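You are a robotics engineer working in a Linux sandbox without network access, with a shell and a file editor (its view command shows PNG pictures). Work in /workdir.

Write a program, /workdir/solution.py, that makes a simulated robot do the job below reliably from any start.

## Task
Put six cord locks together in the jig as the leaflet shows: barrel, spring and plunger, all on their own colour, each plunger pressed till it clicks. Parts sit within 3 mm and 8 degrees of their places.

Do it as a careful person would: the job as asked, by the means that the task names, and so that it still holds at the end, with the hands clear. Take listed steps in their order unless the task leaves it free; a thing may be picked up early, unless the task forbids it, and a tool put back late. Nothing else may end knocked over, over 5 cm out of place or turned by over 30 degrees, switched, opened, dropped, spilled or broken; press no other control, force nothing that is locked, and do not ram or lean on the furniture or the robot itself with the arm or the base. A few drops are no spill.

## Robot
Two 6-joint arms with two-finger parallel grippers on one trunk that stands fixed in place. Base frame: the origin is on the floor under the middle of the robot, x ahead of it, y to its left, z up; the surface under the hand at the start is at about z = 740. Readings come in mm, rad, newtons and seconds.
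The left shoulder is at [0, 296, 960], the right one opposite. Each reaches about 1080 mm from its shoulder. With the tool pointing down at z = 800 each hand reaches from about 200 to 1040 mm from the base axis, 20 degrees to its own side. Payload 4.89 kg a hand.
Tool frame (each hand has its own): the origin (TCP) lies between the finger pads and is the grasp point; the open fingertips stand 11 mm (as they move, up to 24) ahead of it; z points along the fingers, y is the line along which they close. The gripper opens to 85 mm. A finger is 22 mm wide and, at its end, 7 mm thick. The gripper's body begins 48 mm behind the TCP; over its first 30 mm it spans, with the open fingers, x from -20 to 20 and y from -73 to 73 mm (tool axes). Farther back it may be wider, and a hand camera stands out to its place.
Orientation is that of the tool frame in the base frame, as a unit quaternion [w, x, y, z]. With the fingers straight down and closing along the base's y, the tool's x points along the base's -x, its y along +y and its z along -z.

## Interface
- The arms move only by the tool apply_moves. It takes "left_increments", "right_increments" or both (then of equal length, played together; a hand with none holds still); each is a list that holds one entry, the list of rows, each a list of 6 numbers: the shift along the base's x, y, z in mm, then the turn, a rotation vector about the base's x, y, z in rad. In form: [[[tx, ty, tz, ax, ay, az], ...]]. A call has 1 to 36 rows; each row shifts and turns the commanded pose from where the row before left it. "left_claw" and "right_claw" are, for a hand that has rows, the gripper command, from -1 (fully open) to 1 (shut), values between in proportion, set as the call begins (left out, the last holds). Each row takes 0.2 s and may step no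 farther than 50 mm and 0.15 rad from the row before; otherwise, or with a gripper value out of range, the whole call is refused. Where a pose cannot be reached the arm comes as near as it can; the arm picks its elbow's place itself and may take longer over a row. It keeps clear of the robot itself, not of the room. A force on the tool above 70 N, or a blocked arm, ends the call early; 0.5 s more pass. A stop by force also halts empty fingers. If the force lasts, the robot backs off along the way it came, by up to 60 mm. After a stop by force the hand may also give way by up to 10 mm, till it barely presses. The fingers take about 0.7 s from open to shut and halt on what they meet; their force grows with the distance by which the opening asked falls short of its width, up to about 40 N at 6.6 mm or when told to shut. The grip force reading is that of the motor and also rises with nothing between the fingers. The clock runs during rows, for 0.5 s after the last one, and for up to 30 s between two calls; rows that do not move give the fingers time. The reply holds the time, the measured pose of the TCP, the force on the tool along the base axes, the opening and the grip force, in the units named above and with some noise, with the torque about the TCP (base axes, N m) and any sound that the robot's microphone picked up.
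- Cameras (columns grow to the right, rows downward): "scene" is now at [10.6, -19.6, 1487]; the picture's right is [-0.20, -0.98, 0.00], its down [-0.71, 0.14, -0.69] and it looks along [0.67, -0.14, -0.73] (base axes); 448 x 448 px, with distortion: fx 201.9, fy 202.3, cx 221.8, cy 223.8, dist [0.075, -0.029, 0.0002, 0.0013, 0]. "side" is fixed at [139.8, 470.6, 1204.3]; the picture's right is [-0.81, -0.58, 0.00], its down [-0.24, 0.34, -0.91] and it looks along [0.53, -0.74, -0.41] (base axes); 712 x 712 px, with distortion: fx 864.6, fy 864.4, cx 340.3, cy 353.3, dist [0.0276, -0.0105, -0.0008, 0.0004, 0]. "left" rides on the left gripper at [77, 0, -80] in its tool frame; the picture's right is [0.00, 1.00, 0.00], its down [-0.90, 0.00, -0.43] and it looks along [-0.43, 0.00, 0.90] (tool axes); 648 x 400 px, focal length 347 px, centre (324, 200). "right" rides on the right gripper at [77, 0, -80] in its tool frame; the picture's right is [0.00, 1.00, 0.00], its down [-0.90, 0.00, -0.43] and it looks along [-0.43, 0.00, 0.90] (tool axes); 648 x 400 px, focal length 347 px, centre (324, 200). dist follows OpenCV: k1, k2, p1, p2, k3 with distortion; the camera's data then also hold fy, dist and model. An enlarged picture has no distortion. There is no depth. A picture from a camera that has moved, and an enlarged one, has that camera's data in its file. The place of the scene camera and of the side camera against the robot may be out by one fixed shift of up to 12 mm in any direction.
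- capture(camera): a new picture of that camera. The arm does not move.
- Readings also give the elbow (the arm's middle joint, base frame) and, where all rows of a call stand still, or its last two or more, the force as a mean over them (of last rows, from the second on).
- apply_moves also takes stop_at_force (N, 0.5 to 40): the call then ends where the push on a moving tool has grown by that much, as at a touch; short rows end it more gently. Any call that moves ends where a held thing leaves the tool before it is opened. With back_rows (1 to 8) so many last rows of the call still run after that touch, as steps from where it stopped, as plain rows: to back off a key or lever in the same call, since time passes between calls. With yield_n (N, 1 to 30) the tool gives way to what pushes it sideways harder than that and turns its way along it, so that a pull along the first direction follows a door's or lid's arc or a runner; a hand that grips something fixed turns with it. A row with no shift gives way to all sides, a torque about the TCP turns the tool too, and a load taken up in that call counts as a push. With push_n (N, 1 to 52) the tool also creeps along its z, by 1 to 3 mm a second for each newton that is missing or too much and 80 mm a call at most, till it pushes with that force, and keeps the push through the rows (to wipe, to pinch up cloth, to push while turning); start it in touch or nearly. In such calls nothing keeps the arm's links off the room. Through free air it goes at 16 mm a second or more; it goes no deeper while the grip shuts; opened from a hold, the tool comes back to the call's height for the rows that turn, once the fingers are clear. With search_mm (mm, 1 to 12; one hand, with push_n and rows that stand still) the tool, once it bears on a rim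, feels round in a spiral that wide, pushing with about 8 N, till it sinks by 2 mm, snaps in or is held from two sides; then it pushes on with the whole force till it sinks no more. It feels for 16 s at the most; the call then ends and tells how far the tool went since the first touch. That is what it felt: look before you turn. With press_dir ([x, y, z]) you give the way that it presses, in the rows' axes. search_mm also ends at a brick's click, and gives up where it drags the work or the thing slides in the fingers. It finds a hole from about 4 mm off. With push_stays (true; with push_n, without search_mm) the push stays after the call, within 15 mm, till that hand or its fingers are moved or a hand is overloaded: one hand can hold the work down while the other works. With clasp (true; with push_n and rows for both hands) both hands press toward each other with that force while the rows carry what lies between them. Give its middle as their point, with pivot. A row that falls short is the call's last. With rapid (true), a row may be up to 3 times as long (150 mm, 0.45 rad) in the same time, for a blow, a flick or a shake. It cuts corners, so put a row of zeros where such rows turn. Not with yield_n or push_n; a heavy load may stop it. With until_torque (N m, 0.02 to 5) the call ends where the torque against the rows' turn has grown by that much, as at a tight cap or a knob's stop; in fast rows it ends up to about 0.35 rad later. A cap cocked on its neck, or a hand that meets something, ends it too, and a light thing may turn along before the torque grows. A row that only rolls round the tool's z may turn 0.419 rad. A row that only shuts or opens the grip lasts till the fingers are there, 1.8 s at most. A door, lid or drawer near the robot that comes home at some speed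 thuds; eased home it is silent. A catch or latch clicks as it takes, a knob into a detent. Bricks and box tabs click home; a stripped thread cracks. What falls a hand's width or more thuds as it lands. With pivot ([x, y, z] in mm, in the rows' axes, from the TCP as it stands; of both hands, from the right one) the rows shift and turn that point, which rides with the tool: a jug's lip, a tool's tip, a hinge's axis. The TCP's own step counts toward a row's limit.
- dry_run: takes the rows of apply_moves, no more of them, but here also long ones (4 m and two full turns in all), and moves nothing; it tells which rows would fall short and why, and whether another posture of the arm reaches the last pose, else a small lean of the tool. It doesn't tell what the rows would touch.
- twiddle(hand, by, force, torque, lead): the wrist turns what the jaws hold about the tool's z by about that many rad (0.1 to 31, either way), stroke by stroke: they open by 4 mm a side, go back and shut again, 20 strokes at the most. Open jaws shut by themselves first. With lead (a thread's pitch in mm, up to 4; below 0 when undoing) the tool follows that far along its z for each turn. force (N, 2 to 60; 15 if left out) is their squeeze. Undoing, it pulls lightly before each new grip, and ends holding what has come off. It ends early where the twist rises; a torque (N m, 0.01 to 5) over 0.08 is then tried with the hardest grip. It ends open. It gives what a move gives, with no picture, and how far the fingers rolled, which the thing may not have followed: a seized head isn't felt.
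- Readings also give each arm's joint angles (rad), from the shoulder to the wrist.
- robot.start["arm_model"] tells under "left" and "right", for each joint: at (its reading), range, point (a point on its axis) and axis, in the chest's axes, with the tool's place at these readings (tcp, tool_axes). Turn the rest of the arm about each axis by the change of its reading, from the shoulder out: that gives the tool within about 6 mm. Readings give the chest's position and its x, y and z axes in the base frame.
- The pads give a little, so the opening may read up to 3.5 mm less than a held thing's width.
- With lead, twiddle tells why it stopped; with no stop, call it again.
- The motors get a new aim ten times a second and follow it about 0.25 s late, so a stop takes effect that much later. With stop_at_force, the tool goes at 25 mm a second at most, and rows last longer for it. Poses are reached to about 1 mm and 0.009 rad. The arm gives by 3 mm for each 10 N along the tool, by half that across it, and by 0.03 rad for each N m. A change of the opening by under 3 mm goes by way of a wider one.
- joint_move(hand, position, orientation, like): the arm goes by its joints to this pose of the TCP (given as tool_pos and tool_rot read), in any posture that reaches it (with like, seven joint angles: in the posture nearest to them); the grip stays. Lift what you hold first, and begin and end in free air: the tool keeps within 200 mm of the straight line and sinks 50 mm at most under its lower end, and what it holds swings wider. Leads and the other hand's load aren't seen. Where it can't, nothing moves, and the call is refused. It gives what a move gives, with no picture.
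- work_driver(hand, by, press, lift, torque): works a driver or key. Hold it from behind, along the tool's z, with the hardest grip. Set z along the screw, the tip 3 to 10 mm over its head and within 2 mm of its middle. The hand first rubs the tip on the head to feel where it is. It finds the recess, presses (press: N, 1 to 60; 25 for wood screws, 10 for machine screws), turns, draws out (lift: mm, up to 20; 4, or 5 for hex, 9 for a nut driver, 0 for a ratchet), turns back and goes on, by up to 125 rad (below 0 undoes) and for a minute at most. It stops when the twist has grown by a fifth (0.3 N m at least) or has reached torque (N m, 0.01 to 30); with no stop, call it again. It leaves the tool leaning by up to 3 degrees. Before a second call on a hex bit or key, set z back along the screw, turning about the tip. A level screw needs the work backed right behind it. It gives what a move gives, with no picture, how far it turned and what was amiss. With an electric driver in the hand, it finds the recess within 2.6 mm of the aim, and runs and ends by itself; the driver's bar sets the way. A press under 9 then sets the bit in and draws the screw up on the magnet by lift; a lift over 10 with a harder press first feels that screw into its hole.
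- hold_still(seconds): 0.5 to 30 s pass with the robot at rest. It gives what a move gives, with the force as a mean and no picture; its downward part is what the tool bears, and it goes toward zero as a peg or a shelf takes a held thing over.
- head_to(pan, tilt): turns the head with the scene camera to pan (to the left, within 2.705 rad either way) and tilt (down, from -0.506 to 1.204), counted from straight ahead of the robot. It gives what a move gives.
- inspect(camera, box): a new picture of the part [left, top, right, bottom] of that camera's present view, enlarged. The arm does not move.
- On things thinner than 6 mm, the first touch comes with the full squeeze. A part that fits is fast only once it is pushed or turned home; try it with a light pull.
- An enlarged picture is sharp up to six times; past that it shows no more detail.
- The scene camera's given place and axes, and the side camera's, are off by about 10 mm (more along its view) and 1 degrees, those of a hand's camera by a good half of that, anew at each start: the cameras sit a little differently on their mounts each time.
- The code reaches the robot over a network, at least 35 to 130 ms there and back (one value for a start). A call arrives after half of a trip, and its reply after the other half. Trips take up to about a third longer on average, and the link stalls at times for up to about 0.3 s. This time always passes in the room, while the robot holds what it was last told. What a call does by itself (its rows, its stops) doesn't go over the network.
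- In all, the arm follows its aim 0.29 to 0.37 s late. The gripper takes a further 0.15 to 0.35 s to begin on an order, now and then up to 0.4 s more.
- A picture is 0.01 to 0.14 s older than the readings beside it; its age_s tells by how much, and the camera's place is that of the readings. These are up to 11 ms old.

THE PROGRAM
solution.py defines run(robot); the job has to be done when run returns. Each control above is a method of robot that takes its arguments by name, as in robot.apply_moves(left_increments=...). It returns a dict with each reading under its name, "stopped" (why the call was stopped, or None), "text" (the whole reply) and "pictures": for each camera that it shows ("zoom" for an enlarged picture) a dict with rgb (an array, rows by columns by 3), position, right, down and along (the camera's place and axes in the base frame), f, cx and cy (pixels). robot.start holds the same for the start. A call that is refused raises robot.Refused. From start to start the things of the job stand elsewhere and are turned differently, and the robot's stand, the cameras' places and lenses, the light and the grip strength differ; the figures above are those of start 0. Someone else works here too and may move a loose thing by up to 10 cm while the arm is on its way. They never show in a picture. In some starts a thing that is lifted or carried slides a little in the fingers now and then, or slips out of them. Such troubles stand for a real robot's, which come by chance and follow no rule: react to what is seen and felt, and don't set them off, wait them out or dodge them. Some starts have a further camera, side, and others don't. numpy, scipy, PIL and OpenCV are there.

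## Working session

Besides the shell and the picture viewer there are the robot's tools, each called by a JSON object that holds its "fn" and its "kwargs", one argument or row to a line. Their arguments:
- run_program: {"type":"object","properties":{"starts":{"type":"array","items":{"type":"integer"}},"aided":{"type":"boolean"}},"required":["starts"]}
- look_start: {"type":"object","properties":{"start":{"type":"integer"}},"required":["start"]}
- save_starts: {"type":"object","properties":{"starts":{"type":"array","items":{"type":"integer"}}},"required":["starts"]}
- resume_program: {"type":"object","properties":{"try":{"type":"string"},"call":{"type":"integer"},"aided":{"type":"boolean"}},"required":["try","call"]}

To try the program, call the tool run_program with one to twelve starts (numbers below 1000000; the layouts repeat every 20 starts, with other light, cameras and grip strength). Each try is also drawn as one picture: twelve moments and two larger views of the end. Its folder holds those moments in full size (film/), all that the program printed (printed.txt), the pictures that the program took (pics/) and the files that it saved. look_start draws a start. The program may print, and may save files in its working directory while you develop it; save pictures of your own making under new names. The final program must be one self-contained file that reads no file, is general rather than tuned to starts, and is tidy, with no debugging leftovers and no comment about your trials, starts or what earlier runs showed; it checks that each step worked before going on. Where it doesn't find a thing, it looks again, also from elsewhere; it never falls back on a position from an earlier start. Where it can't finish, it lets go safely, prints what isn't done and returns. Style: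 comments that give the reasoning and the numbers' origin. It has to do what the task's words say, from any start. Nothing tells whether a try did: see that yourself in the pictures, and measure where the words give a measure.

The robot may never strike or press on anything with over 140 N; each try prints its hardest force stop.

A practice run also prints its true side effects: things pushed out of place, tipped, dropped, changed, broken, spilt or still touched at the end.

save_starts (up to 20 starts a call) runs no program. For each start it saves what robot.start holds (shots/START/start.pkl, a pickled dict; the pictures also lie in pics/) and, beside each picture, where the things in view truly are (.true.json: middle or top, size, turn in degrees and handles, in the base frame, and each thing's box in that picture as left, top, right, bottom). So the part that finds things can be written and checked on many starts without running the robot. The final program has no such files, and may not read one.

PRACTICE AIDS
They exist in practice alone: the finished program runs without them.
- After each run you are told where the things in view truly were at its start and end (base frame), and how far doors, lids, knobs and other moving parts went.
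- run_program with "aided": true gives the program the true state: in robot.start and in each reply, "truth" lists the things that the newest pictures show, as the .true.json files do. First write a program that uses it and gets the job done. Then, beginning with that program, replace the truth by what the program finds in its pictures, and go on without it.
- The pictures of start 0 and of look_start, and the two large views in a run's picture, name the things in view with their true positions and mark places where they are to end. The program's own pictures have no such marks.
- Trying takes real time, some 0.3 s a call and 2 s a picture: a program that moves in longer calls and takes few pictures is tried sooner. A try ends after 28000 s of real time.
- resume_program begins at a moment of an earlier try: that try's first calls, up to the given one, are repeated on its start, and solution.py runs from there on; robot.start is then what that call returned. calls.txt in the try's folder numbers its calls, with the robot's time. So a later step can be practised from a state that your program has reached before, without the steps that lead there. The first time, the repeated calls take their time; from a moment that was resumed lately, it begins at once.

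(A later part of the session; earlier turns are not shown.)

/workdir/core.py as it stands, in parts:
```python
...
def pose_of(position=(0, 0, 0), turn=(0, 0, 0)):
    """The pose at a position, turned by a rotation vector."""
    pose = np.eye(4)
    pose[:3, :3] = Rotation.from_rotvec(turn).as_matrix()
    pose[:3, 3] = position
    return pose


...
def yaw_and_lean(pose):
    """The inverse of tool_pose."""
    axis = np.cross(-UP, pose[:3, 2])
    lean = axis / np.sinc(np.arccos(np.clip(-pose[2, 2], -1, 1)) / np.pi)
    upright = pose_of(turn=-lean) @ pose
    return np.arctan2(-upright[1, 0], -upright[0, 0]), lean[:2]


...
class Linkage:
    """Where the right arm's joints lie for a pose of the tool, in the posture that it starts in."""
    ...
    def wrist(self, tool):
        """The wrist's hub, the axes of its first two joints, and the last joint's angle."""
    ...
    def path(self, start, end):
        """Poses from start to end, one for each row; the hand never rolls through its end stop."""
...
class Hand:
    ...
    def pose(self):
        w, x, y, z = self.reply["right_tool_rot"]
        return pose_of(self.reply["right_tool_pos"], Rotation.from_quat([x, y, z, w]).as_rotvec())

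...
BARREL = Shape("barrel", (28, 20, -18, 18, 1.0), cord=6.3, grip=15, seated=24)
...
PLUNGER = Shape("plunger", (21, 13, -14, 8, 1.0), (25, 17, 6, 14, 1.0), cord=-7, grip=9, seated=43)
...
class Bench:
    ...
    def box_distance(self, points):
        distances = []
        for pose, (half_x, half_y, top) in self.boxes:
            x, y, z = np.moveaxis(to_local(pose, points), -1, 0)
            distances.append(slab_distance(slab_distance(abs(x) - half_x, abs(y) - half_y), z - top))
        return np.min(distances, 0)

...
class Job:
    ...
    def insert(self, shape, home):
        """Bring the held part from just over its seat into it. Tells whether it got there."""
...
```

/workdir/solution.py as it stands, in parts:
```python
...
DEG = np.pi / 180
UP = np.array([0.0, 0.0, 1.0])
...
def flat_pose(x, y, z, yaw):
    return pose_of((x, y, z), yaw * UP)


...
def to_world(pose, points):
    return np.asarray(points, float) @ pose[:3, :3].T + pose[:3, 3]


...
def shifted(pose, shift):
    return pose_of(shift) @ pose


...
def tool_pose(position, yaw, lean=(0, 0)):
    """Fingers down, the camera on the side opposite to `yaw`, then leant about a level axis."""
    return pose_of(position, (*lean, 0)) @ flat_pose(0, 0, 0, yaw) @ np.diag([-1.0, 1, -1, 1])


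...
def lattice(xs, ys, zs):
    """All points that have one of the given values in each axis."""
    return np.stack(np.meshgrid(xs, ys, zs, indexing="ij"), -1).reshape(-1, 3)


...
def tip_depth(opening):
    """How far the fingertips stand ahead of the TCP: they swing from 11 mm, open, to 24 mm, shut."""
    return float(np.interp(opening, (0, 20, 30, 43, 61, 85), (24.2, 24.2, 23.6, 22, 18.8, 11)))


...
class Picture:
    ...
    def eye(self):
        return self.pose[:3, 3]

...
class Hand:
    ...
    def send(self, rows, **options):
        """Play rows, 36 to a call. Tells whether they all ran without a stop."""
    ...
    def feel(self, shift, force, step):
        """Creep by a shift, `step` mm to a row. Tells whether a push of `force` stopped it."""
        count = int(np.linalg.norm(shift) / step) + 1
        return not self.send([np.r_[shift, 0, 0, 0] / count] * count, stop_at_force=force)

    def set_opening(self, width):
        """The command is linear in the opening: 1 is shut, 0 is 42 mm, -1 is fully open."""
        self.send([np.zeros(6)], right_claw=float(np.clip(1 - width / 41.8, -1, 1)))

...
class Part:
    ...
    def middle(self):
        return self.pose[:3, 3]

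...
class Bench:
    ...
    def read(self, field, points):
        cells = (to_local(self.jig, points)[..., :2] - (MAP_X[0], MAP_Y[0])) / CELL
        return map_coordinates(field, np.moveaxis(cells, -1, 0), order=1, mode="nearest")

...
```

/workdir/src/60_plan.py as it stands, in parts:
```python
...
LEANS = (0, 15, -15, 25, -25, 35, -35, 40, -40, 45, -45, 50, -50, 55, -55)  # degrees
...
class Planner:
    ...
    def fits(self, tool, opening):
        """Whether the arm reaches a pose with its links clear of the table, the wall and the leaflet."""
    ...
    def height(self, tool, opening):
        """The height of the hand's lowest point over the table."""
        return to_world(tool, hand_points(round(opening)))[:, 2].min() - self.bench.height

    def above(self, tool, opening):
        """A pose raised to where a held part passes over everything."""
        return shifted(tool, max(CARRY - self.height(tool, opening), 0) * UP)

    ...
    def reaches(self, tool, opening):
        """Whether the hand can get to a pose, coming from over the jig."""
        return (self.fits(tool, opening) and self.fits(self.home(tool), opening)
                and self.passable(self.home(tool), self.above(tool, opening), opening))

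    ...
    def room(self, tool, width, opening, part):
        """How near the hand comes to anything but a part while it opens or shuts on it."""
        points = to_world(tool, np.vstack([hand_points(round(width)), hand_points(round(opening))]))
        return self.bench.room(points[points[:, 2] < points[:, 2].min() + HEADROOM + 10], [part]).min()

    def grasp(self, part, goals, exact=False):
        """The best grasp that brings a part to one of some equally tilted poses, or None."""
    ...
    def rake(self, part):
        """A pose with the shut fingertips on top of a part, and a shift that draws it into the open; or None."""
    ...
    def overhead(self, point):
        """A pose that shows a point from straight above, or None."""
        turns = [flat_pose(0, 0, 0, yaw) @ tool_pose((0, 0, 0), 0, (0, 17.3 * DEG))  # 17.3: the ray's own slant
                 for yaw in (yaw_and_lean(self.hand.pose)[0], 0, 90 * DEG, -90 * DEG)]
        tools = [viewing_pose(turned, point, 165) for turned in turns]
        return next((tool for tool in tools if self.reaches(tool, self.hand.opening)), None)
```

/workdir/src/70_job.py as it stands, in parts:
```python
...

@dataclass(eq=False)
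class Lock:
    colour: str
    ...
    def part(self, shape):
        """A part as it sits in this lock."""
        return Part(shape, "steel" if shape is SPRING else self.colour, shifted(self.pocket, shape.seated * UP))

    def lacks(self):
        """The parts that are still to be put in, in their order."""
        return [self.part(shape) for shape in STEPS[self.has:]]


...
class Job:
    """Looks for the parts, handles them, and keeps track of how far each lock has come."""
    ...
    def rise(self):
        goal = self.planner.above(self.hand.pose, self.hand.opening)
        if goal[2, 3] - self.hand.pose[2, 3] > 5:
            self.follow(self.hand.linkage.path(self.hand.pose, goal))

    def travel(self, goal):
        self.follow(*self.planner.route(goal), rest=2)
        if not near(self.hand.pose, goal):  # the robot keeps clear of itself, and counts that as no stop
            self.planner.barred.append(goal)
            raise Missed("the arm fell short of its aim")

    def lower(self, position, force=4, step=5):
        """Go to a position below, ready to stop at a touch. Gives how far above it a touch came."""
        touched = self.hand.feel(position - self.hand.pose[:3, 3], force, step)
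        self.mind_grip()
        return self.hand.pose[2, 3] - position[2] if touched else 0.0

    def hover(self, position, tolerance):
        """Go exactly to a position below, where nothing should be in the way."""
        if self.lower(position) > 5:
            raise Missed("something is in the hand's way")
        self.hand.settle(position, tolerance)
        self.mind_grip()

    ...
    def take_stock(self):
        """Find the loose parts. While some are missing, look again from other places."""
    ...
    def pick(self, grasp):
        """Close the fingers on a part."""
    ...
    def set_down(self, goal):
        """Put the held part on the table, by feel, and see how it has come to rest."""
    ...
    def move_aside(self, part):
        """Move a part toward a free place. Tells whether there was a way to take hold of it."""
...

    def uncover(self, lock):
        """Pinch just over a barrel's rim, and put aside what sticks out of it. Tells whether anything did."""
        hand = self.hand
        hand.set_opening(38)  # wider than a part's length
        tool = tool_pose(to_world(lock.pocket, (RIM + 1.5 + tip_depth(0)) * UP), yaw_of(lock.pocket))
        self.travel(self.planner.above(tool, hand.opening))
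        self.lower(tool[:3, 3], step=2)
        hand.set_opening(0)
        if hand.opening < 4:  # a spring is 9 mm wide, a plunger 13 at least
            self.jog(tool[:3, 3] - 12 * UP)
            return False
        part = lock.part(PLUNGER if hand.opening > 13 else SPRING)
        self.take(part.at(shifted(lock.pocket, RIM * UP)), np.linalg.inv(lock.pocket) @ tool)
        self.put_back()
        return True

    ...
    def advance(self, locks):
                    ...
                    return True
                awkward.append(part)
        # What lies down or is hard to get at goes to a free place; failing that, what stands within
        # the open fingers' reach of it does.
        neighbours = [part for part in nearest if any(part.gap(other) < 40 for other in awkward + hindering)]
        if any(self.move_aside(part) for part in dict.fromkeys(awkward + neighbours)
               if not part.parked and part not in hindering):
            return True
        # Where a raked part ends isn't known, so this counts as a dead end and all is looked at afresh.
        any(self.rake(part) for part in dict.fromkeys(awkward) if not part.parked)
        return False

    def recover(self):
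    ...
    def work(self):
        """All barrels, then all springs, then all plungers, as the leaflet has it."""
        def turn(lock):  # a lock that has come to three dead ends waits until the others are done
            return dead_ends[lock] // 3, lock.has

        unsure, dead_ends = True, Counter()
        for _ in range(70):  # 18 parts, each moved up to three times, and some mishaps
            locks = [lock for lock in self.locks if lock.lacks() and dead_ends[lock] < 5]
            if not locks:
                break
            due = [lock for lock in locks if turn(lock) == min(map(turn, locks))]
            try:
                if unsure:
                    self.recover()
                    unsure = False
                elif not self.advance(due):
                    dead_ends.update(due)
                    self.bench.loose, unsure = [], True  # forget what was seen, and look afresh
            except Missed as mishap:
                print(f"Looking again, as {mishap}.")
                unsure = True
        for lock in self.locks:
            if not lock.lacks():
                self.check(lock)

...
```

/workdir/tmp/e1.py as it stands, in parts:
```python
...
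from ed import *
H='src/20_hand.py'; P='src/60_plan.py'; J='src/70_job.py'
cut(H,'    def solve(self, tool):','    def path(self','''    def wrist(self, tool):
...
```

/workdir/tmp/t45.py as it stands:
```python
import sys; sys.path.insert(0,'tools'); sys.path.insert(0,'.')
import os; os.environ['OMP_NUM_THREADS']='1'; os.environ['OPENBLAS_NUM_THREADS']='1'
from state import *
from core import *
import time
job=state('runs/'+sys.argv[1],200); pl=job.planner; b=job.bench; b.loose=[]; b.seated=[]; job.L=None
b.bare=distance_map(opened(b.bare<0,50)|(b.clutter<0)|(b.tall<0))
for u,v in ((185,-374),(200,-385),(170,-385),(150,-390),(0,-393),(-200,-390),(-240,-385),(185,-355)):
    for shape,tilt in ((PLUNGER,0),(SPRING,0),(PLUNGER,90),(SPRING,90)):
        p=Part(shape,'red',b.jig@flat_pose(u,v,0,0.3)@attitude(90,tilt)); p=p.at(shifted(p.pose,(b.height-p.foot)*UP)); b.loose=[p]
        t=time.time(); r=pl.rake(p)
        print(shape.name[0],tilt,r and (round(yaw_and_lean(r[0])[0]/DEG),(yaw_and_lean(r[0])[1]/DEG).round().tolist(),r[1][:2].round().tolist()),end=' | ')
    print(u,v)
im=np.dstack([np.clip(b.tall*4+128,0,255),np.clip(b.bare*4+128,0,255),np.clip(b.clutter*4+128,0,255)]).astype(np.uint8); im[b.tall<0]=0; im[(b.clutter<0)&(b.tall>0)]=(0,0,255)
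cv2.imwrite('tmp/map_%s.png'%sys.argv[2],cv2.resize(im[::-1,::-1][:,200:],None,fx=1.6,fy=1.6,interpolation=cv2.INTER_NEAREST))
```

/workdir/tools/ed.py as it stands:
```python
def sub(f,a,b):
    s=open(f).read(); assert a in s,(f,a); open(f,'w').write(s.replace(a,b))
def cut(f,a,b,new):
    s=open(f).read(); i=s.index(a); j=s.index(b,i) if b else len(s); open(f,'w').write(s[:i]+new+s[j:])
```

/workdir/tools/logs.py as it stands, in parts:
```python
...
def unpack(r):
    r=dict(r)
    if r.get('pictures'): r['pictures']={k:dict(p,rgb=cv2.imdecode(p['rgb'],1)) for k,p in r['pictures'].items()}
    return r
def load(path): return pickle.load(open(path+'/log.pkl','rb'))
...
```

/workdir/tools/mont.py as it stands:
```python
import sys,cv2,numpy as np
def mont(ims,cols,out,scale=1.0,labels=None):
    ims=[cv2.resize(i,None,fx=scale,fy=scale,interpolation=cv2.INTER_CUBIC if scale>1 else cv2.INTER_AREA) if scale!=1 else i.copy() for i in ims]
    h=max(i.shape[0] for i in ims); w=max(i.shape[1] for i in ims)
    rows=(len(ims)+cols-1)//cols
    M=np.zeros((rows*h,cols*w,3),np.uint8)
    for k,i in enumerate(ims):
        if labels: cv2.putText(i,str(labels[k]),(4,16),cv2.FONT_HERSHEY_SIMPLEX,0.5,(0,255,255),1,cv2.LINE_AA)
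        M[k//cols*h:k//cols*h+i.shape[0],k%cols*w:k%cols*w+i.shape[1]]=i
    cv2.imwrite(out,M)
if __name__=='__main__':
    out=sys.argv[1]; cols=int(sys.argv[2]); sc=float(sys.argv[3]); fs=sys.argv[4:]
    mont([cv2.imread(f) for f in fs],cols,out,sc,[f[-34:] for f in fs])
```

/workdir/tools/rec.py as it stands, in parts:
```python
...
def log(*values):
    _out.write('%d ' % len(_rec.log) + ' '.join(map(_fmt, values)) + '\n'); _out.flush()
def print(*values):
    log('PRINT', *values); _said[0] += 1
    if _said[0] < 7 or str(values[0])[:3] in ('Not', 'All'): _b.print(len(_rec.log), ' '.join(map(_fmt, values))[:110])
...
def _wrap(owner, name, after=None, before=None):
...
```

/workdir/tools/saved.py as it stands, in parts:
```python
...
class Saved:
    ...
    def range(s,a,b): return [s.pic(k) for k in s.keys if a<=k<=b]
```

```bash
cd /workdir && cp tmp/solution_v7.py solution.py; for s in 0 3 6; do echo "== $s"; grep -E "PLACE|NOW|OUT|MISSED|rake|feel|STOP|HEARD|PRINT" runs/033_start$s/dev.txt | cut -c1-135; done
```

```text
== 0
154 PLACE black plunger [850.2 -216.1 754.5] t0 y93.5 180 -372 True
172 NOW black plunger [925.2 -600.7 754.5] t0 y132.0 [179.6 -370.8 14.0] ferry False
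172 rake plan black plunger [925.2 -600.7 754.5] t0 y132.0 30.00 [-34.6 -20.0] [-27.4 35.7 0.0]
176    feel [0.9 -0.2 -12.2] True [921.0 -590.5 789.2] [0.1 0.7 1.8]
178    feel [-27.4 35.7 0.0] False [892.9 -556.7 787.9] [-0.3 0.5 0.7]
209 NOW black plunger [913.3 -581.8 752.8] t81 y-1.9 [167.8 -352.0 12.3] ferry True
209 rake plan black plunger [913.3 -581.8 752.8] t81 y-1.9 22.50 [-37.0 -15.3] [-39.0 -22.5 0.0]
213    feel [-0.4 -0.1 -11.3] False [909.9 -573.0 785.6] [0.0 -1.0 -0.5]
244 NOW black plunger [913.2 -581.1 752.4] t82 y5.9 [167.7 -351.3 12.0] ferry True
262 OUT True
262 PLACE blue barrel [639.4 -118.6 758.5] t0 y32.5 185 -374 True
280 NOW blue barrel [930.7 -604.4 758.5] t0 y133.0 [185.1 -374.6 18.0] ferry False
280 rake plan blue barrel [930.7 -604.4 758.5] t0 y133.0 30.00 [-39.0 -22.5] [-44.6 -5.9 0.0]
284    feel [0.3 -0.6 -12.0] True [925.0 -593.8 796.1] [0.2 0.6 -0.2]
286    feel [-44.6 -5.9 0.0] False [880.1 -600.6 795.7] [-0.3 0.1 1.5]
317 NOW blue barrel [896.1 -609.8 758.5] t0 y134.5 [150.5 -380.0 18.0] ferry True
317 rake plan blue barrel [896.1 -609.8 758.5] t0 y134.5 None None None
337 OUT True
337 PLACE steel spring [707.6 -114.9 750.5] t0 y-165.0 170 -366 True
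357 NOW steel spring [915.9 -595.6 750.5] t0 y42.0 [170.4 -365.8 10.0] ferry True
357 rake plan steel spring [915.9 -595.6 750.5] t0 y42.0 22.50 [-37.0 -15.3] [-17.2 41.6 0.0]
361    feel [-0.4 -0.2 -10.5] True [912.6 -585.9 780.9] [-0.2 0.1 0.8]
363    feel [-17.2 41.6 0.0] False [895.5 -544.5 779.9] [0.6 0.4 0.1]
422 NOW steel spring [914.0 -586.7 745.2] t90 y20.3 [168.5 -356.8 4.7] ferry False
422 rake plan steel spring [914.0 -586.7 745.2] t90 y20.3 22.50 [-37.0 -15.3] [-41.6 -17.2 0.0]
427    feel [-0.2 0.3 -11.5] True [910.4 -577.1 770.2] [0.2 -0.1 0.5]
429    feel [-41.6 -17.2 0.0] False [868.8 -595.5 768.8] [-0.8 -0.3 -0.2]
460 NOW steel spring [898.4 -592.8 745.2] t90 y-159.0 [152.8 -362.9 4.7] ferry True
478 OUT True
480 PRINT Not done: the barrel of a black lock, the spring of a black lock, the plunger of a black lock, the barrel of a black lock, th
== 3
138 PLACE red plunger [741.3 -292.4 753.9] t0 y158.0 175 -370 True
147 STOP stopped in row 8 (right hand): the held thing left the tool; the commanded pose is now the measured one
147 MISSED the red plunger has slipped
181 PLACE blue barrel [765.9 -81.2 757.9] t0 y73.5 175 -370 True
201 NOW blue barrel [818.5 -551.9 757.9] t0 y135.0 [174.1 -371.3 18.0] ferry False
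201 rake plan blue barrel [818.5 -551.9 757.9] t0 y135.0 22.50 [-37.0 -15.3] [-43.5 11.6 0.0]
206    feel [0.5 -0.8 -10.8] True [815.1 -541.6 797.3] [0.8 0.6 1.0]
208    feel [-43.5 11.6 0.0] False [771.6 -529.9 795.8] [-0.1 0.0 1.8]
239 NOW blue barrel [797.2 -546.2 757.9] t0 y134.0 [152.8 -365.7 18.0] ferry True
239 rake plan blue barrel [797.2 -546.2 757.9] t0 y134.0 97.50 [-39.7 -5.2] [-43.5 -11.6 0.0]
244    feel [-0.4 -0.2 -11.4] False [796.1 -538.0 796.1] [0.4 -1.1 0.2]
275 NOW blue barrel [796.9 -545.6 757.9] t0 y134.0 [152.5 -365.1 18.0] ferry True
295 OUT True
295 PLACE steel spring [565.5 -282.8 749.9] t0 y96.0 170 -366 True
313 NOW steel spring [812.6 -546.0 749.9] t0 y-171.0 [168.2 -365.4 10.0] ferry True
313 rake plan steel spring [812.6 -546.0 749.9] t0 y-171.0 22.50 [-37.0 -15.3] [-5.9 44.6 0.0]
317    feel [0.6 0.8 -10.2] True [809.5 -535.3 780.8] [0.4 -0.2 1.9]
319    feel [-5.9 44.6 0.0] False [802.3 -490.2 779.7] [0.5 0.3 -0.2]
350 NOW steel spring [812.0 -537.7 744.5] t90 y-172.0 [167.6 -357.2 4.7] ferry False
350 rake plan steel spring [812.0 -537.7 744.5] t90 y-172.0 15.00 [-38.6 -10.4] [-41.6 -17.2 0.0]
355    feel [-0.6 0.1 -11.5] True [809.1 -527.8 770.2] [-0.6 -0.4 0.6]
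357    feel [-41.6 -17.2 0.0] False [767.9 -545.2 769.8] [0.8 -0.5 -0.5]
388 NOW steel spring [796.6 -547.7 744.5] t90 y8.0 [152.2 -367.2 4.7] ferry False
388 OUT False
391 PRINT Not done: the barrel of a black lock, the spring of a black lock, the plunger of a black lock, the barrel of a black lock, th
== 6
175 PLACE red plunger [802.1 -453.2 757.9] t0 y30.0 180 -372 True
193 NOW red plunger [926.0 -653.4 754.2] t0 y48.0 [181.0 -373.4 14.0] ferry False
193 rake plan red plunger [926.0 -653.4 754.2] t0 y48.0 30.00 [-34.6 -20.0] [-27.4 35.7 0.0]
197    feel [0.7 -0.7 -11.7] True [921.8 -645.3 789.2] [0.3 -0.1 1.1]
199    feel [-27.4 35.7 0.0] False [894.1 -610.0 787.8] [0.3 -0.9 0.2]
230 NOW red plunger [914.3 -643.2 748.6] t82 y-137.8 [169.3 -363.3 8.4] ferry True
230 rake plan red plunger [914.3 -643.2 748.6] t82 y-137.8 22.50 [-37.0 -15.3] [-41.6 -17.2 0.0]
235    feel [0.4 -0.4 -10.8] False [910.2 -633.2 777.3] [-1.0 1.3 2.7]
266 NOW red plunger [914.1 -643.2 748.6] t82 y-136.8 [169.1 -363.2 8.4] ferry True
285 OUT True
285 PLACE blue barrel [661.6 -165.9 758.2] t0 y58.0 185 -374 True
307 NOW blue barrel [930.4 -654.1 758.2] t0 y133.0 [185.4 -374.2 18.0] ferry False
307 rake plan blue barrel [930.4 -654.1 758.2] t0 y133.0 None None None
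307 OUT False
307 PLACE steel spring [705.9 -384.4 750.2] t0 y-141.0 160 -360 True
324 NOW steel spring [905.2 -640.5 750.2] t0 y-78.0 [160.2 -360.5 10.0] ferry True
324 rake plan steel spring [905.2 -640.5 750.2] t0 y-78.0 -142.50 [-31.7 -24.4] [-43.5 -11.6 0.0]
329    feel [-0.1 -0.8 -11.1] True [898.6 -632.8 781.1] [0.9 1.1 1.0]
331    feel [-43.5 -11.6 0.0] False [855.8 -644.2 779.8] [0.0 -0.9 1.2]
362 NOW steel spring [895.3 -642.9 744.9] t90 y-77.0 [150.2 -362.9 4.7] ferry False
362 rake plan steel spring [895.3 -642.9 744.9] t90 y-77.0 97.50 [-34.7 -4.6] [0.0 45.0 0.0]
366    feel [0.2 0.1 -11.7] True [894.7 -638.3 774.9] [1.0 -1.3 1.2]
368    feel [0.0 45.0 0.0] False [894.2 -594.5 774.3] [0.6 0.8 0.4]
399 NOW steel spring [894.1 -639.1 745.0] t89 y-74.9 [149.1 -359.1 4.8] ferry False
399 OUT False
401 PRINT Not done: the barrel of a black lock, the spring of a black lock, the plunger of a black lock, the barrel of a black lock, th
```

```bash
cd /workdir; sed -i 's/for u,v,h in .*/for u,v,h in ((185,-374,36),(185,-374,28),(150,-362,9.4)):/' tmp/t46.py; python3 tmp/t46.py 027_start206 030_start213 027_start209; sed -n '/def rake/,/def overhead/p' src/60_plan.py; python3 - <<'P'
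import sys; sys.path.insert(0,'/workdir/tools')
from logs import *
L=load('/workdir/runs/033_start6')
k=max(i for i in range(307) if L[i][0]=='inspect')
ims=[unpack(L[i][2])['pictures']['zoom']['rgb'][...,::-1] for i in (k,max(i for i in range(399) if L[i][0]=='inspect'))]
cv2.imwrite('/workdir/tmp/m.png',np.hstack(ims))
P
```

```text
206 185 -374 36 (11, [-55.0, -25.0, -78.0], 23, 28, 20, -50, 0, 34, True) (7, [-55.0, -25.0, -78.0], 12, 52, 20, -45, 0, 34, True)
206 185 -374 28 (11, [-55.0, -25.0, -78.0], 23, 20, 13, -50, 0, 34, True) (7, [-55.0, -25.0, -78.0], 12, 44, 13, -45, 0, 34, True)
206 150 -362 9.4 (17, [-55.0, -25.0, -78.0], 35, 32, 18, -50, 0, 11, True) (16, [-55.0, -25.0, -78.0], 31, 54, 19, -45, 0, 11, True)
213 185 -374 36 (11, [-55.0, -25.0, -78.0], 11, 34, 18, -50, 0, 34, True) (13, [11.0, -7.0, 24.0], 21, 8, 16, -55, 0, 34, True)
213 185 -374 28 (11, [-55.0, -25.0, -78.0], 11, 26, 10, -50, 0, 34, True) (13, [11.0, -7.0, 24.0], 21, 0, 9, -55, 0, 34, True)
213 150 -362 9.4 (16, [-55.0, -25.0, -78.0], 31, 65, 15, -45, 0, 11, True) (17, [-55.0, -25.0, -78.0], 34, 45, 15, -50, 0, 11, True)
209 185 -374 36 (9, [-11.0, 7.0, 21.0], 16, 34, 18, -50, 0, 34, True) (9, [-11.0, 7.0, 21.0], 26, 9, 16, -55, 0, 34, True)
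209 185 -374 28 (8, [-11.0, 7.0, 21.0], 16, 26, 10, -50, 0, 34, True) (7, [-55.0, -25.0, -78.0], 5, 50, 11, -45, 0, 34, True)
209 150 -362 9.4 (17, [-55.0, -25.0, -78.0], 34, 45, 17, -50, 0, 11, True) (25, [-55.0, -25.0, -78.0], 17, 67, 17, -40, 0, 22, True)
    def rake(self, part):
        """A pose with the shut fingertips on top of a part, and a shift that draws it into the open; or None."""
        bench, turns = self.bench, np.arange(0, 360, 7.5) * DEG
        ways = np.c_[np.cos(turns), np.sin(turns), 0 * turns]
        # A part that stands may tip over, so the table has to be bare for a part's length past the way's middle.
        free = np.min([bench.read(bench.bare, part.middle + length * ways) for length in (30, 45, 60)], 0)
        if part.foot > bench.height + 1 or free.max() < BARREL.width / 2:
            return None
        shift, tools = 45 * ways[free.argmax()], []
        for lean, axis, turn in product(LEANS, np.eye(2), turns):
            tool = flat_pose(0, 0, 0, turn) @ tool_pose((0, 0, 0), 0, lean * DEG * axis)
            edges = to_world(tool, lattice((-11, 0, 11), (-7, 0, 7), tip_depth(0)))
            lowest = edges[edges[:, 2] < edges[:, 2].min() + 0.1].mean(0)
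            if to_world(tool, hand_points(0))[:, 2].min() > lowest[2] - 0.5:  # not the palm or the camera
                tools.append(shifted(tool, np.r_[part.middle[:2], part.crown] - lowest))
        return next(((tool, shift) for tool in tools if self.reaches(tool, 0)
                     and all(self.fits(pose, 0) and self.room(pose, 0, 0, part) > 1.2
                             for pose in (shifted(tool, share * shift - 2 * UP) for share in (0, 0.5, 1)))), None)

    def overhead(self, point):
```

View /workdir/tmp/m.png

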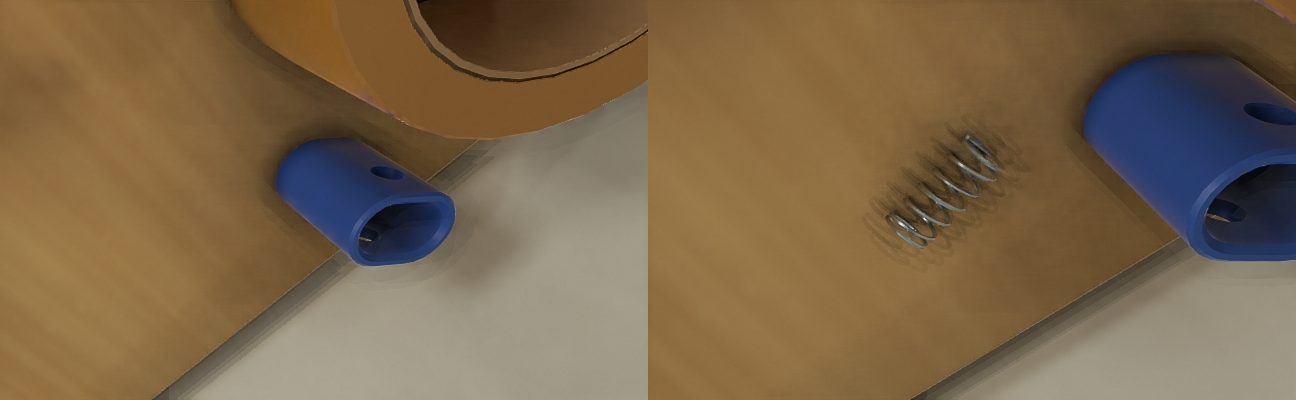

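```bash
cd /workdir && python3 - <<'P'
import sys; sys.path.insert(0,'tools')
from ed import *
P='src/60_plan.py'; J='src/70_job.py'
cut(P,'    def rake(self, part):','    def overhead(self','''    def rake(self, part):
        """A pose with the shut fingertips on top of a part, and a shift that draws it into the open; or None."""
        def clear(tool):
            return self.fits(tool, 0) and self.room(shifted(tool, -2 * UP), 0, 0, part) > 1.2

        bench, turns, tools = self.bench, np.arange(0, 360, 7.5) * DEG, []
        for lean, axis, turn in product(LEANS, np.eye(2), turns):
            tool = flat_pose(0, 0, 0, turn) @ tool_pose((0, 0, 0), 0, lean * DEG * axis)
            edges = to_world(tool, lattice((-11, 0, 11), (-7, 0, 7), tip_depth(0)))
            lowest = edges[edges[:, 2] < edges[:, 2].min() + 0.1].mean(0)
            tool = shifted(tool, np.r_[part.middle[:2], part.crown] - lowest)
            if self.height(tool, 0) > part.crown - bench.height - 0.5 and clear(tool):  # the tips touch first
                tools.append(tool)
        # The way, 45 mm, is longer than any part. It leads over bare table, and away from what is tall.
        shifts = 45 * np.c_[np.cos(turns), np.sin(turns), 0 * turns]
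        bare = np.min([bench.read(bench.bare, part.middle + share * shifts) for share in (0.7, 1, 1.3)], 0)
        merit = np.minimum(bare, 20) + bench.read(bench.tall, part.middle + shifts) / 2
        for k, tool in product(np.argsort(-merit), tools):
            if bare[k] > 10 and all(clear(shifted(tool, share * shifts[k])) for share in (1, 0.5)):
                if self.reaches(tool, 0):
                    return tool, shifts[k]
        return None

''')
cut(J,'    def rake(self, part):','    def uncover(self','''    def rake(self, part):
        """Draw a part on the table out of a nook with the shut fingertips. Tells whether there was a way."""
        hand, plan = self.hand, self.planner.rake(part) if part.foot < self.bench.height + 5 else None
        if plan is None:
            return False
        tool, shift = plan
        hand.set_opening(0)
        self.travel(self.planner.above(tool, 0))
        self.hover(tool[:3, 3] + 6 * UP, 0.9)
        if self.lower(tool[:3, 3] - 7 * UP, force=3, step=1):  # over a barrel, the tips may hook in without a touch
            hand.send([(0, 0, -2, 0, 0, 0)])  # the arm gives by 2 mm at about 6 N
        hand.feel(shift, force=20, step=3)
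        self.rise()
        return True

''')
P
tools/build.sh; cp tmp/solution_v7.py solution.py; sed -i 's/for u,v in ((185,-374),(200,-385),(170,-385),(150,-390),(0,-393),(-200,-390),(-240,-385),(185,-355))/for u,v in ((185,-374),(170,-385),(150,-362),(0,-388),(-200,-390),(185,-355))/; s/((PLUNGER,0),(SPRING,0),(PLUNGER,90),(SPRING,90))/((BARREL,0),(PLUNGER,0),(SPRING,90))/' tmp/t45.py; time (for r in 027_start211 027_start206 027_start203; do python3 tmp/t45.py $r a | tr -d ' ' | sed 's/\.0//g'; echo; done)
```

```text
b0(-135,[-32,-32],[-42,17])|p0(-135,[-32,-32],[-42,17])|s90(-135,[-32,-32],[-42,17])|185-374
b0(22,[-42,-17],[-32,32])|p0(22,[-42,-17],[-32,32])|s90None|170-385
b0(-142,[-28,-21],[-36,27])|p0(-142,[-28,-21],[-36,27])|s90(-142,[-28,-21],[-36,27])|150-362
b0(0,[-40,-0],[17,42])|p0(0,[-40,-0],[17,42])|s90(0,[-45,-0],[12,43])|0-388
b0None|p0None|s90None|-200-390
b0(38,[-28,-21],[-45,0])|p0(38,[-28,-21],[-45,0])|s90None|185-355

b0(30,[-39,-22],[-42,17])|p0(30,[-39,-22],[-42,17])|s90(30,[-39,-22],[-42,17])|185-374
b0(22,[-42,-17],[-32,32])|p0(22,[-42,-17],[-32,32])|s90(22,[-42,-17],[-32,32])|170-385
b0(90,[-35,0],[-36,27])|p0(90,[-35,0],[-36,27])|s90(105,[-34,-9],[-36,27])|150-362
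b0(0,[-40,-0],[0,45])|p0(0,[-40,-0],[0,45])|s90(0,[-45,-0],[43,12])|0-388
b0(0,[-45,-0],[0,45])|p0(0,[-45,-0],[0,45])|s90None|-200-390
b0(38,[-32,-24],[-45,0])|p0(38,[-32,-24],[-45,0])|s90None|185-355

b0(30,[-39,-22],[-42,17])|p0(30,[-39,-22],[-42,17])|s90(30,[-39,-22],[-42,17])|185-374
b0(22,[-42,-17],[-32,32])|p0(22,[-42,-17],[-32,32])|s90None|170-385
b0(90,[-35,0],[-36,27])|p0(98,[-35,-5],[-36,27])|s90(105,[-34,-9],[-36,27])|150-362
b0(0,[-40,-0],[17,42])|p0(0,[-40,-0],[17,42])|s90(0,[-45,-0],[12,43])|0-388
b0(0,[-45,-0],[0,45])|p0(0,[-45,-0],[0,45])|s90None|-200-390
b0(38,[-32,-24],[-45,0])|p0(38,[-32,-24],[-45,0])|s90None|185-355

real	0m27.652s
user	0m26.132s
sys	0m0.330s
```

```bash
cd /workdir && python3 - <<'P'
import sys; sys.path.insert(0,'tools')
from ed import *
P='src/60_plan.py'; J='src/70_job.py'
cut(P,'        # The way, 45 mm, is longer','    def overhead(self','''        # The way, 45 mm, is longer than any part. It crosses nothing, ends on bare table, and leads
        # away from what is tall.
        shifts = 45 * np.c_[np.cos(turns), np.sin(turns), 0 * turns]
        ways = np.r_[part.middle[:2], bench.height + 3] + np.linspace(0.2, 1.3, 12)[:, None, None] * shifts
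        room = bench.room(ways.reshape(-1, 3), [part]).reshape(len(ways), -1).min(0)
        bare = bench.read(bench.bare, ways[5:]).min(0)
        merit = np.minimum(bare, 20) + bench.read(bench.tall, part.middle + shifts) / 2
        for k, tool in product(np.argsort(-merit), tools):
            if room[k] > 2 and bare[k] > 10 and all(clear(shifted(tool, share * shifts[k])) for share in (1, 0.5)):
                if self.reaches(tool, 0):
                    return tool, shifts[k]
        return None

''')
sub(J,'''        """Draw a part on the table out of a nook with the shut fingertips. Tells whether there was a way."""
        hand, plan = self.hand, self.planner.rake(part) if part.foot < self.bench.height + 5 else None
''','''        """Draw a part out of a nook with the shut fingertips. Tells whether there was a way to."""
        hand, plan = self.hand, self.planner.rake(part)
''')
sub(J,'''        # Where a raked part ends isn't known, so this counts as a dead end and all is looked at afresh.
        any(self.rake(part) for part in dict.fromkeys(awkward) if not part.parked)
        return False
''','''        # The last resort may not help, so it counts as a dead end, after which all is looked at afresh.
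        for part in dict.fromkeys(awkward):
            if not part.parked and self.rake(part):
                break
        return False
''')
sub(J,'''        for _ in range(70):  # 18 parts, each moved up to three times, and some mishaps
            locks = [lock for lock in self.locks if lock.lacks() and dead_ends[lock] < 5]
            if not locks:
''','''        for _ in range(100):  # 18 parts, each moved up to three times, and repeats after mishaps
            locks = [lock for lock in self.locks if lock.lacks() and dead_ends[lock] < 5]
            if not locks or self.hand.reply["clock"] > PATIENCE:
''')
sub(J,'''@dataclass(eq=False)
class Lock:''','''PATIENCE = 3 * 3600  # seconds; the job takes about 20 minutes, and a full search of the bench 15 more


@dataclass(eq=False)
class Lock:''')
P
cat > tmp/x9.py <<'P'
_wrap(Planner, 'rake', lambda r, s, p: log('rake plan', p, r and yaw_and_lean(r[0])[0] / DEG, r and yaw_and_lean(r[0])[1] / DEG, r and r[1]))
_wrap(Hand, 'feel', lambda r, s, shift, force, step: (force, step) in ((3, 1), (20, 3)) and log('   feel', shift, r, s.pose[:3, 3], s.force))
_plain = Job.work
def _work(job):
    b, pl = job.bench, job.planner
    if b.jig[0, 3] > 500:
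      job.take_stock()
      true_leeway = b.leeway
      shape = BARREL if b.jig[1, 3] < -255 else PLUNGER
      try:
        corner = to_world(b.jig, (185, -374, 10))
        for p in [p for p in b.loose if np.linalg.norm(p.middle - corner) < 90]: job.move_aside(p)
        part = next(p for p in sorted(b.loose, key=lambda p: np.linalg.norm(p.middle - b.jig[:3, 3])) if p.shape is shape and p.tilt < 0.1 and b.box_distance(p.middle[None])[0] > 25 and not p.parked)
        b.leeway = lambda pts: true_leeway(pts) + 6
        for u, v in ((185, -374), (180, -372), (175, -370), (170, -366), (160, -360), (150, -355)):
            g = pl.grasp(part, [b.jig @ flat_pose(u, v, shape.top, y * DEG) for y in range(0, 360, 15)])
            if g: break
        log('PLACE', part, u, v, bool(g))
        job.pick(g); job.set_down(g.goal); b.leeway = true_leeway
        b.loose.pop()
      except Missed as m:
        log('MISSED', m); b.leeway = true_leeway
    _plain(job)
Job.work = _work
P
tools/build.sh; (for r in 027_start211 027_start206; do python3 tmp/t45.py $r a | tr -d ' ' | sed 's/\.0//g' | head -3; echo; done); python3 - <<'P'
import sys; sys.path.insert(0,'/workdir/tools'); sys.path.insert(0,'/workdir')
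from saved import *
lk=Linkage(pickle.load(open('shots/11/start.pkl','rb')))
a=tool_pose((276,-389,855),168*DEG,(5*DEG,25*DEG)); b=tool_pose((425,-230,858),168*DEG)
print([round(lk.wrist(p)[3],2) for p in [a]+lk.path(a,b)[::6]])
P
tools/build.sh tools/rec.py tmp/x9.py
```

```text
b0(-135,[-32,-32],[-42,17])|p0(-135,[-32,-32],[-42,17])|s90(-135,[-32,-32],[-42,17])|185-374
b0(22,[-42,-17],[-32,32])|p0(22,[-42,-17],[-32,32])|s90None|170-385
b0(-142,[-28,-21],[-36,27])|p0(-142,[-28,-21],[-36,27])|s90(-142,[-28,-21],[-36,27])|150-362

b0(30,[-39,-22],[-42,17])|p0(30,[-39,-22],[-42,17])|s90(30,[-39,-22],[-42,17])|185-374
b0(22,[-42,-17],[-32,32])|p0(22,[-42,-17],[-32,32])|s90(22,[-42,-17],[-32,32])|170-385
b0(90,[-35,0],[-36,27])|p0(90,[-35,0],[-36,27])|s90(105,[-34,-9],[-36,27])|150-362

[np.float64(-2.97), np.float64(-2.86), np.float64(-2.2), np.float64(-1.54), np.float64(-0.88), np.float64(-0.22), np.float64(0.45), np.float64(1.11), np.float64(1.78), np.float64(2.45)]
```

{"fn": "run_program", "kwargs": {
  "starts": [311,0,6,3]
}}

```text
start 311: the program ran to its end; ended at 1195 s after 715 calls; force stops 0; side effects: none; picture: runs/034_start311/film.png
truly, at the start (base frame, mm): lock barrel middle [225.0, -187.0, 758.0], turned -120.0 degrees; barrel spring middle [407.0, -101.0, 750.0], turned -160.0 degrees; lock barrel middle [226.0, -50.0, 758.0], turned -173.0 degrees; barrel spring middle [531.0, -213.0, 750.0], turned 37.0 degrees; lock barrel middle [458.0, -85.0, 758.0], turned 43.0 degrees; barrel spring middle [475.0, -277.0, 756.0], turned -28.0 degrees; lock barrel middle [579.0, -203.0, 758.0], turned 80.0 degrees; barrel spring middle [270.0, -392.0, 750.0], turned 87.0 degrees; lock barrel middle [568.0, -268.0, 758.0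], turned -99.0 degrees; barrel spring middle [416.0, -337.0, 750.0], turned 61.0 degrees; lock barrel middle [366.0, -25.0, 762.0], turned 26.0 degrees; barrel spring middle [311.0, -128.0, 750.0], turned -100.0 degrees; oval plunger middle [552.0, -106.0, 754.0], turned -13.0 degrees; oval plunger middle [592.0, -513.0, 754.0], turned 138.0 degrees; oval plunger middle [569.0, -578.0, 754.0], turned -80.0 degrees; oval plunger middle [336.0, -338.0, 754.0], turned 172.0 degrees
truly, at the end (base frame, mm): lock barrel middle [471.0, -178.0, 764.0], turned -91.0 degrees; barrel spring middle [418.0, -230.0, 758.0], turned -134.0 degrees; lock barrel middle [471.0, -231.0, 764.0], turned -90.0 degrees; barrel spring middle [418.0, -282.0, 758.0], turned 46.0 degrees; lock barrel middle [419.0, -282.0, 764.0], turned 90.0 degrees; barrel spring middle [471.0, -230.0, 758.0], turned -22.0 degrees; lock barrel middle [419.0, -178.0, 764.0], turned 90.0 degrees; barrel spring middle [471.0, -178.0, 758.0], turned 126.0 degrees; lock barrel middle [419.0, -230.0, 764.0], turned -90.0 degrees; barrel spring middle [471.0, -281.0, 758.0], turned 70.0 degrees; lock barrel middle [471.0, -282.0, 764.0], turned 89.0 degrees; barrel spring middle [420.0, -177.0, 758.0], turned -119.0 degrees; oval plunger middle [419.0, -178.0, 783.0], turned -91.0 degrees; oval plunger middle [471.0, -231.0, 783.0], turned 90.0 degrees; oval plunger middle [471.0, -282.0, 783.0], turned -90.0 degrees; oval plunger middle [471.0, -178.0, 783.0], turned 90.0 degrees
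56 Looking again, as the arm fell short of its aim.
85 Looking again, as the arm fell short of its aim.
716 All six cord locks are put together.

start 0: the program ran to its end; ended at 1039 s after 620 calls; force stops 0; side effects: none; picture: runs/034_start0/film.png
truly, at the start (base frame, mm): lock barrel middle [642.0, -355.0, 758.0], turned -97.0 degrees; barrel spring middle [563.0, -320.0, 750.0], turned 96.0 degrees; lock barrel middle [640.0, -119.0, 758.0], turned 32.0 degrees; barrel spring middle [803.0, -114.0, 750.0], turned -146.0 degrees; lock barrel middle [611.0, 123.0, 758.0], turned -105.0 degrees; barrel spring middle [884.0, -288.0, 750.0], turned 89.0 degrees; lock barrel middle [533.0, -212.0, 758.0], turned 79.0 degrees; barrel spring middle [867.0, -115.0, 750.0], turned 60.0 degrees; lock barrel middle [549.0, -26.0, 758.0], turned 32.0 degrees; barrel spring middle [708.0, -115.0, 750.0], turned 7.0 degrees; lock barrel middle [534.0, -75.0, 758.0], turned 174.0 degrees; barrel spring middle [721.0, -361.0, 750.0], turned -30.0 degrees; oval plunger middle [841.0, -295.0, 754.0], turned 102.0 degrees; oval plunger middle [596.0, -332.0, 754.0], turned 76.0 degrees; oval plunger middle [770.0, -407.0, 758.0], turned 10.0 degrees; oval plunger middle [527.0, -417.0, 754.0], turned -166.0 degrees
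truly, at the end (base frame, mm): lock barrel middle [719.0, -178.0, 764.0], turned -90.0 degrees; barrel spring middle [771.0, -178.0, 758.0], turned 90.0 degrees; lock barrel middle [719.0, -230.0, 764.0], turned 89.0 degrees; barrel spring middle [771.0, -282.0, 758.0], turned -160.0 degrees; lock barrel middle [771.0, -282.0, 764.0], turned -89.0 degrees; barrel spring middle [771.0, -230.0, 758.0], turned 115.0 degrees; lock barrel middle [771.0, -178.0, 764.0], turned 91.0 degrees; barrel spring middle [719.0, -178.0, 758.0], turned 65.0 degrees; lock barrel middle [771.0, -230.0, 764.0], turned 90.0 degrees; barrel spring middle [719.0, -282.0, 758.0], turned -2.0 degrees; lock barrel middle [719.0, -282.0, 764.0], turned 90.0 degrees; barrel spring middle [719.0, -230.0, 758.0], turned -12.0 degrees; oval plunger middle [719.0, -178.0, 783.0], turned 90.0 degrees; oval plunger middle [719.0, -230.0, 783.0], turned 88.0 degrees; oval plunger middle [719.0, -282.0, 783.0], turned 88.0 degrees; oval plunger middle [771.0, -178.0, 783.0], turned -89.0 degrees
621 All six cord locks are put together.

start 6: the program ran to its end; ended at 1299 s after 765 calls; force stops 0; side effects: none; picture: runs/034_start6/film.png
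truly, at the start (base frame, mm): lock barrel middle [847.0, 16.0, 758.0], turned 22.0 degrees; barrel spring middle [872.0, -290.0, 750.0], turned 112.0 degrees; lock barrel middle [661.0, -166.0, 758.0], turned 57.0 degrees; barrel spring middle [527.0, -231.0, 750.0], turned 114.0 degrees; lock barrel middle [676.0, -107.0, 762.0], turned 150.0 degrees; barrel spring middle [841.0, -192.0, 750.0], turned -152.0 degrees; lock barrel middle [608.0, 72.0, 758.0], turned 167.0 degrees; barrel spring middle [706.0, -384.0, 750.0], turned 38.0 degrees; lock barrel middle [677.0, -319.0, 758.0], turned -10.0 degrees; barrel spring middle [827.0, -360.0, 750.0], turned 177.0 degrees; lock barrel middle [823.0, 66.0, 758.0], turned -10.0 degrees; barrel spring middle [592.0, -411.0, 750.0], turned 49.0 degrees; oval plunger middle [802.0, -453.0, 758.0], turned -149.0 degrees; oval plunger middle [576.0, -518.0, 754.0], turned 105.0 degrees; oval plunger middle [727.0, -518.0, 758.0], turned -154.0 degrees; oval plunger middle [865.0, -549.0, 754.0], turned 140.0 degrees
truly, at the end (base frame, mm): lock barrel middle [719.0, -228.0, 764.0], turned 90.0 degrees; barrel spring middle [719.0, -280.0, 758.0], turned 129.0 degrees; lock barrel middle [771.0, -280.0, 764.0], turned 89.0 degrees; barrel spring middle [772.0, -228.0, 758.0], turned 100.0 degrees; lock barrel middle [719.0, -332.0, 764.0], turned 91.0 degrees; barrel spring middle [771.0, -280.0, 758.0], turned -145.0 degrees; lock barrel middle [771.0, -228.0, 764.0], turned 90.0 degrees; barrel spring middle [719.0, -332.0, 758.0], turned 60.0 degrees; lock barrel middle [719.0, -280.0, 764.0], turned -90.0 degrees; barrel spring middle [771.0, -332.0, 758.0], turned 164.0 degrees; lock barrel middle [771.0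, -332.0, 764.0], turned -90.0 degrees; barrel spring middle [719.0, -227.0, 758.0], turned 35.0 degrees; oval plunger middle [719.0, -228.0, 783.0], turned -91.0 degrees; oval plunger middle [719.0, -280.0, 783.0], turned 90.0 degrees; oval plunger middle [719.0, -332.0, 783.0], turned -89.0 degrees; oval plunger middle [771.0, -228.0, 783.0], turned 90.0 degrees
766 All six cord locks are put together.

start 3: the program ran to its end; ended at 1159 s after 691 calls; force stops 0; side effects: none; picture: runs/034_start3/film.png
truly, at the start (base frame, mm): lock barrel middle [667.0, 161.0, 758.0], turned -127.0 degrees; barrel spring middle [417.0, -409.0, 750.0], turned 69.0 degrees; lock barrel middle [464.0, 3.0, 758.0], turned -110.0 degrees; barrel spring middle [608.0, -94.0, 750.0], turned -51.0 degrees; lock barrel middle [445.0, -45.0, 758.0], turned -91.0 degrees; barrel spring middle [755.0, -412.0, 750.0], turned 1.0 degrees; lock barrel middle [599.0, 35.0, 762.0], turned -38.0 degrees; barrel spring middle [783.0, -23.0, 750.0], turned 169.0 degrees; lock barrel middle [766.0, -81.0, 758.0], turned 74.0 degrees; barrel spring middle [566.0, -283.0, 750.0], turned -78.0 degrees; lock barrel middle [423.0, -121.0, 758.0], turned -33.0 degrees; barrel spring middle [425.0, -328.0, 750.0], turned 49.0 degrees; oval plunger middle [741.0, -292.0, 754.0], turned 158.0 degrees; oval plunger middle [497.0, -527.0, 754.0], turned 177.0 degrees; oval plunger middle [419.0, -452.0, 754.0], turned -125.0 degrees; oval plunger middle [583.0, -247.0, 754.0], turned 65.0 degrees
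truly, at the end (base frame, mm): lock barrel middle [671.0, -128.0, 764.0], turned -90.0 degrees; barrel spring middle [618.0, -128.0, 758.0], turned 62.0 degrees; lock barrel middle [671.0, -180.0, 764.0], turned -90.0 degrees; barrel spring middle [619.0, -233.0, 758.0], turned -34.0 degrees; lock barrel middle [671.0, -232.0, 764.0], turned -90.0 degrees; barrel spring middle [671.0, -128.0, 758.0], turned 7.0 degrees; lock barrel middle [619.0, -128.0, 764.0], turned -90.0 degrees; barrel spring middle [620.0, -180.0, 758.0], turned 145.0 degrees; lock barrel middle [619.0, -180.0, 764.0], turned 89.0 degrees; barrel spring middle [671.0, -232.0, 758.0], turned -96.0 degrees; lock barrel middle [619.0, -232.0, 764.0], turned -90.0 degrees; barrel spring middle [670.0, -180.0, 758.0], turned 50.0 degrees; oval plunger middle [671.0, -128.0, 783.0], turned 91.0 degrees; oval plunger middle [671.0, -180.0, 783.0], turned 90.0 degrees; oval plunger middle [671.0, -232.0, 783.0], turned -91.0 degrees; oval plunger middle [619.0, -128.0, 783.0], turned 90.0 degrees
692 All six cord locks are put together.
```

```bash
cd /workdir && cp tmp/solution_v7.py solution.py; for s in 311 0 6 3; do echo "== $s"; grep -E "PLACE|MISSED|rake|feel|STOP|HEARD|PRINT|stock" runs/034_start$s/dev.txt | cut -c1-135; done; python3 - <<'P'
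import sys; sys.path.insert(0,'/workdir/tools')
from logs import *
from core import *
L=load('/workdir/runs/034_start311')
for i in (54,55,56,83,84,85):
    n,a,r=L[i]
    if 'right_tool_pos' in r:
        rows=np.array(a['right_increments'][0]); w,x,y,z=r['right_tool_rot']; T=pose_of(r['right_tool_pos'],Rotation.from_quat([x,y,z,w]).as_rotvec()); yw,l=yaw_and_lean(T)
        print(i,len(rows),rows[:,:3].sum(0),r['right_tool_pos'],round(yw/DEG),(l/DEG).round(),r['right_joint angles'],[(k,r[k]) for k in r if 'reach' in k or 'short' in k or 'itself' in k])
    else: print(i,n)
P
```

```text
== 311
56 PRINT Looking again, as the arm fell short of its aim.
85 PRINT Looking again, as the arm fell short of its aim.
193 stock [] 18 boxes 3
716 PRINT All six cord locks are put together.
== 0
151 stock [] 18 boxes 3
151 PLACE black plunger [850.3 -216.3 754.4] t0 y92.0 180 -372 True
200 stock [] 18 boxes 3
528 rake plan black plunger [925.3 -603.2 754.4] t0 y134.0 30.00 [-39.0 -22.5] [-44.6 5.9 0.0]
534    feel [-0.1 -0.1 -12.5] True [919.6 -592.4 788.4] [0.8 0.0 1.6]
536    feel [-44.6 5.9 0.0] False [874.5 -586.4 788.2] [1.0 -1.1 4.2]
570 stock [] 1 boxes 3
621 PRINT All six cord locks are put together.
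== 6
159 stock [] 18 boxes 3
159 PLACE blue barrel [661.5 -166.1 758.4] t0 y57.0 185 -374 True
207 stock [] 18 boxes 3
323 rake plan blue barrel [930.2 -653.8 758.4] t0 y133.5 30.00 [-39.0 -22.5] [-44.6 -5.9 0.0]
327    feel [-0.3 0.5 -12.9] True [924.0 -643.6 796.0] [0.6 -0.7 1.1]
329    feel [-44.6 -5.9 0.0] False [879.2 -649.8 795.9] [0.4 0.8 3.8]
419 stock [] 13 boxes 3
766 PRINT All six cord locks are put together.
== 3
137 stock [] 18 boxes 3
137 PLACE red plunger [741.2 -292.5 754.2] t0 y158.5 180 -372 True
186 stock [] 18 boxes 3
599 rake plan red plunger [825.3 -554.5 754.2] t0 y134.5 30.00 [-39.0 -22.5] [-44.6 5.9 0.0]
603    feel [-0.2 -0.7 -12.9] True [819.7 -544.8 788.2] [-0.2 0.5 0.9]
605    feel [-44.6 5.9 0.0] False [774.6 -539.1 788.1] [1.2 -0.2 3.7]
638 stock [] 1 boxes 3
692 PRINT All six cord locks are put together.
54 inspect
55 21 [-284.65  593.52    4.63] [323.1, 265.4, 860.2] 0 [-0. -0.] [1.021, 0.703, 0.0, 1.349, 2.051, 1.573, 1.019] [('right hand out of reach, approached as far as the arm can', 'row 19 (row 19: the arm would meet the other arm; short by 30.0 mm and 0.0 rad)')]
56 1 [0. 0. 0.] [323.1, 265.3, 860.2] 0 [-0. -0.] [1.021, 0.703, 0.0, 1.349, 2.053, 1.573, 1.019] []
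83 inspect
84 9 [-74.47 172.4   -0.57] [265.7, 219.9, 858.5] 30 [0. 0.] [1.058, 0.574, 0.0, 1.581, 2.157, 1.566, 0.538] [('right hand out of reach, approached as far as the arm can', 'row 5 (row 5: the arm would meet the other arm; short by 11.0 mm and 0.052 rad)')]
85 1 [0. 0. 0.] [265.7, 219.8, 858.5] 30 [0. 0.] [1.058, 0.576, 0.0, 1.58, 2.155, 1.567, 0.539] []
```

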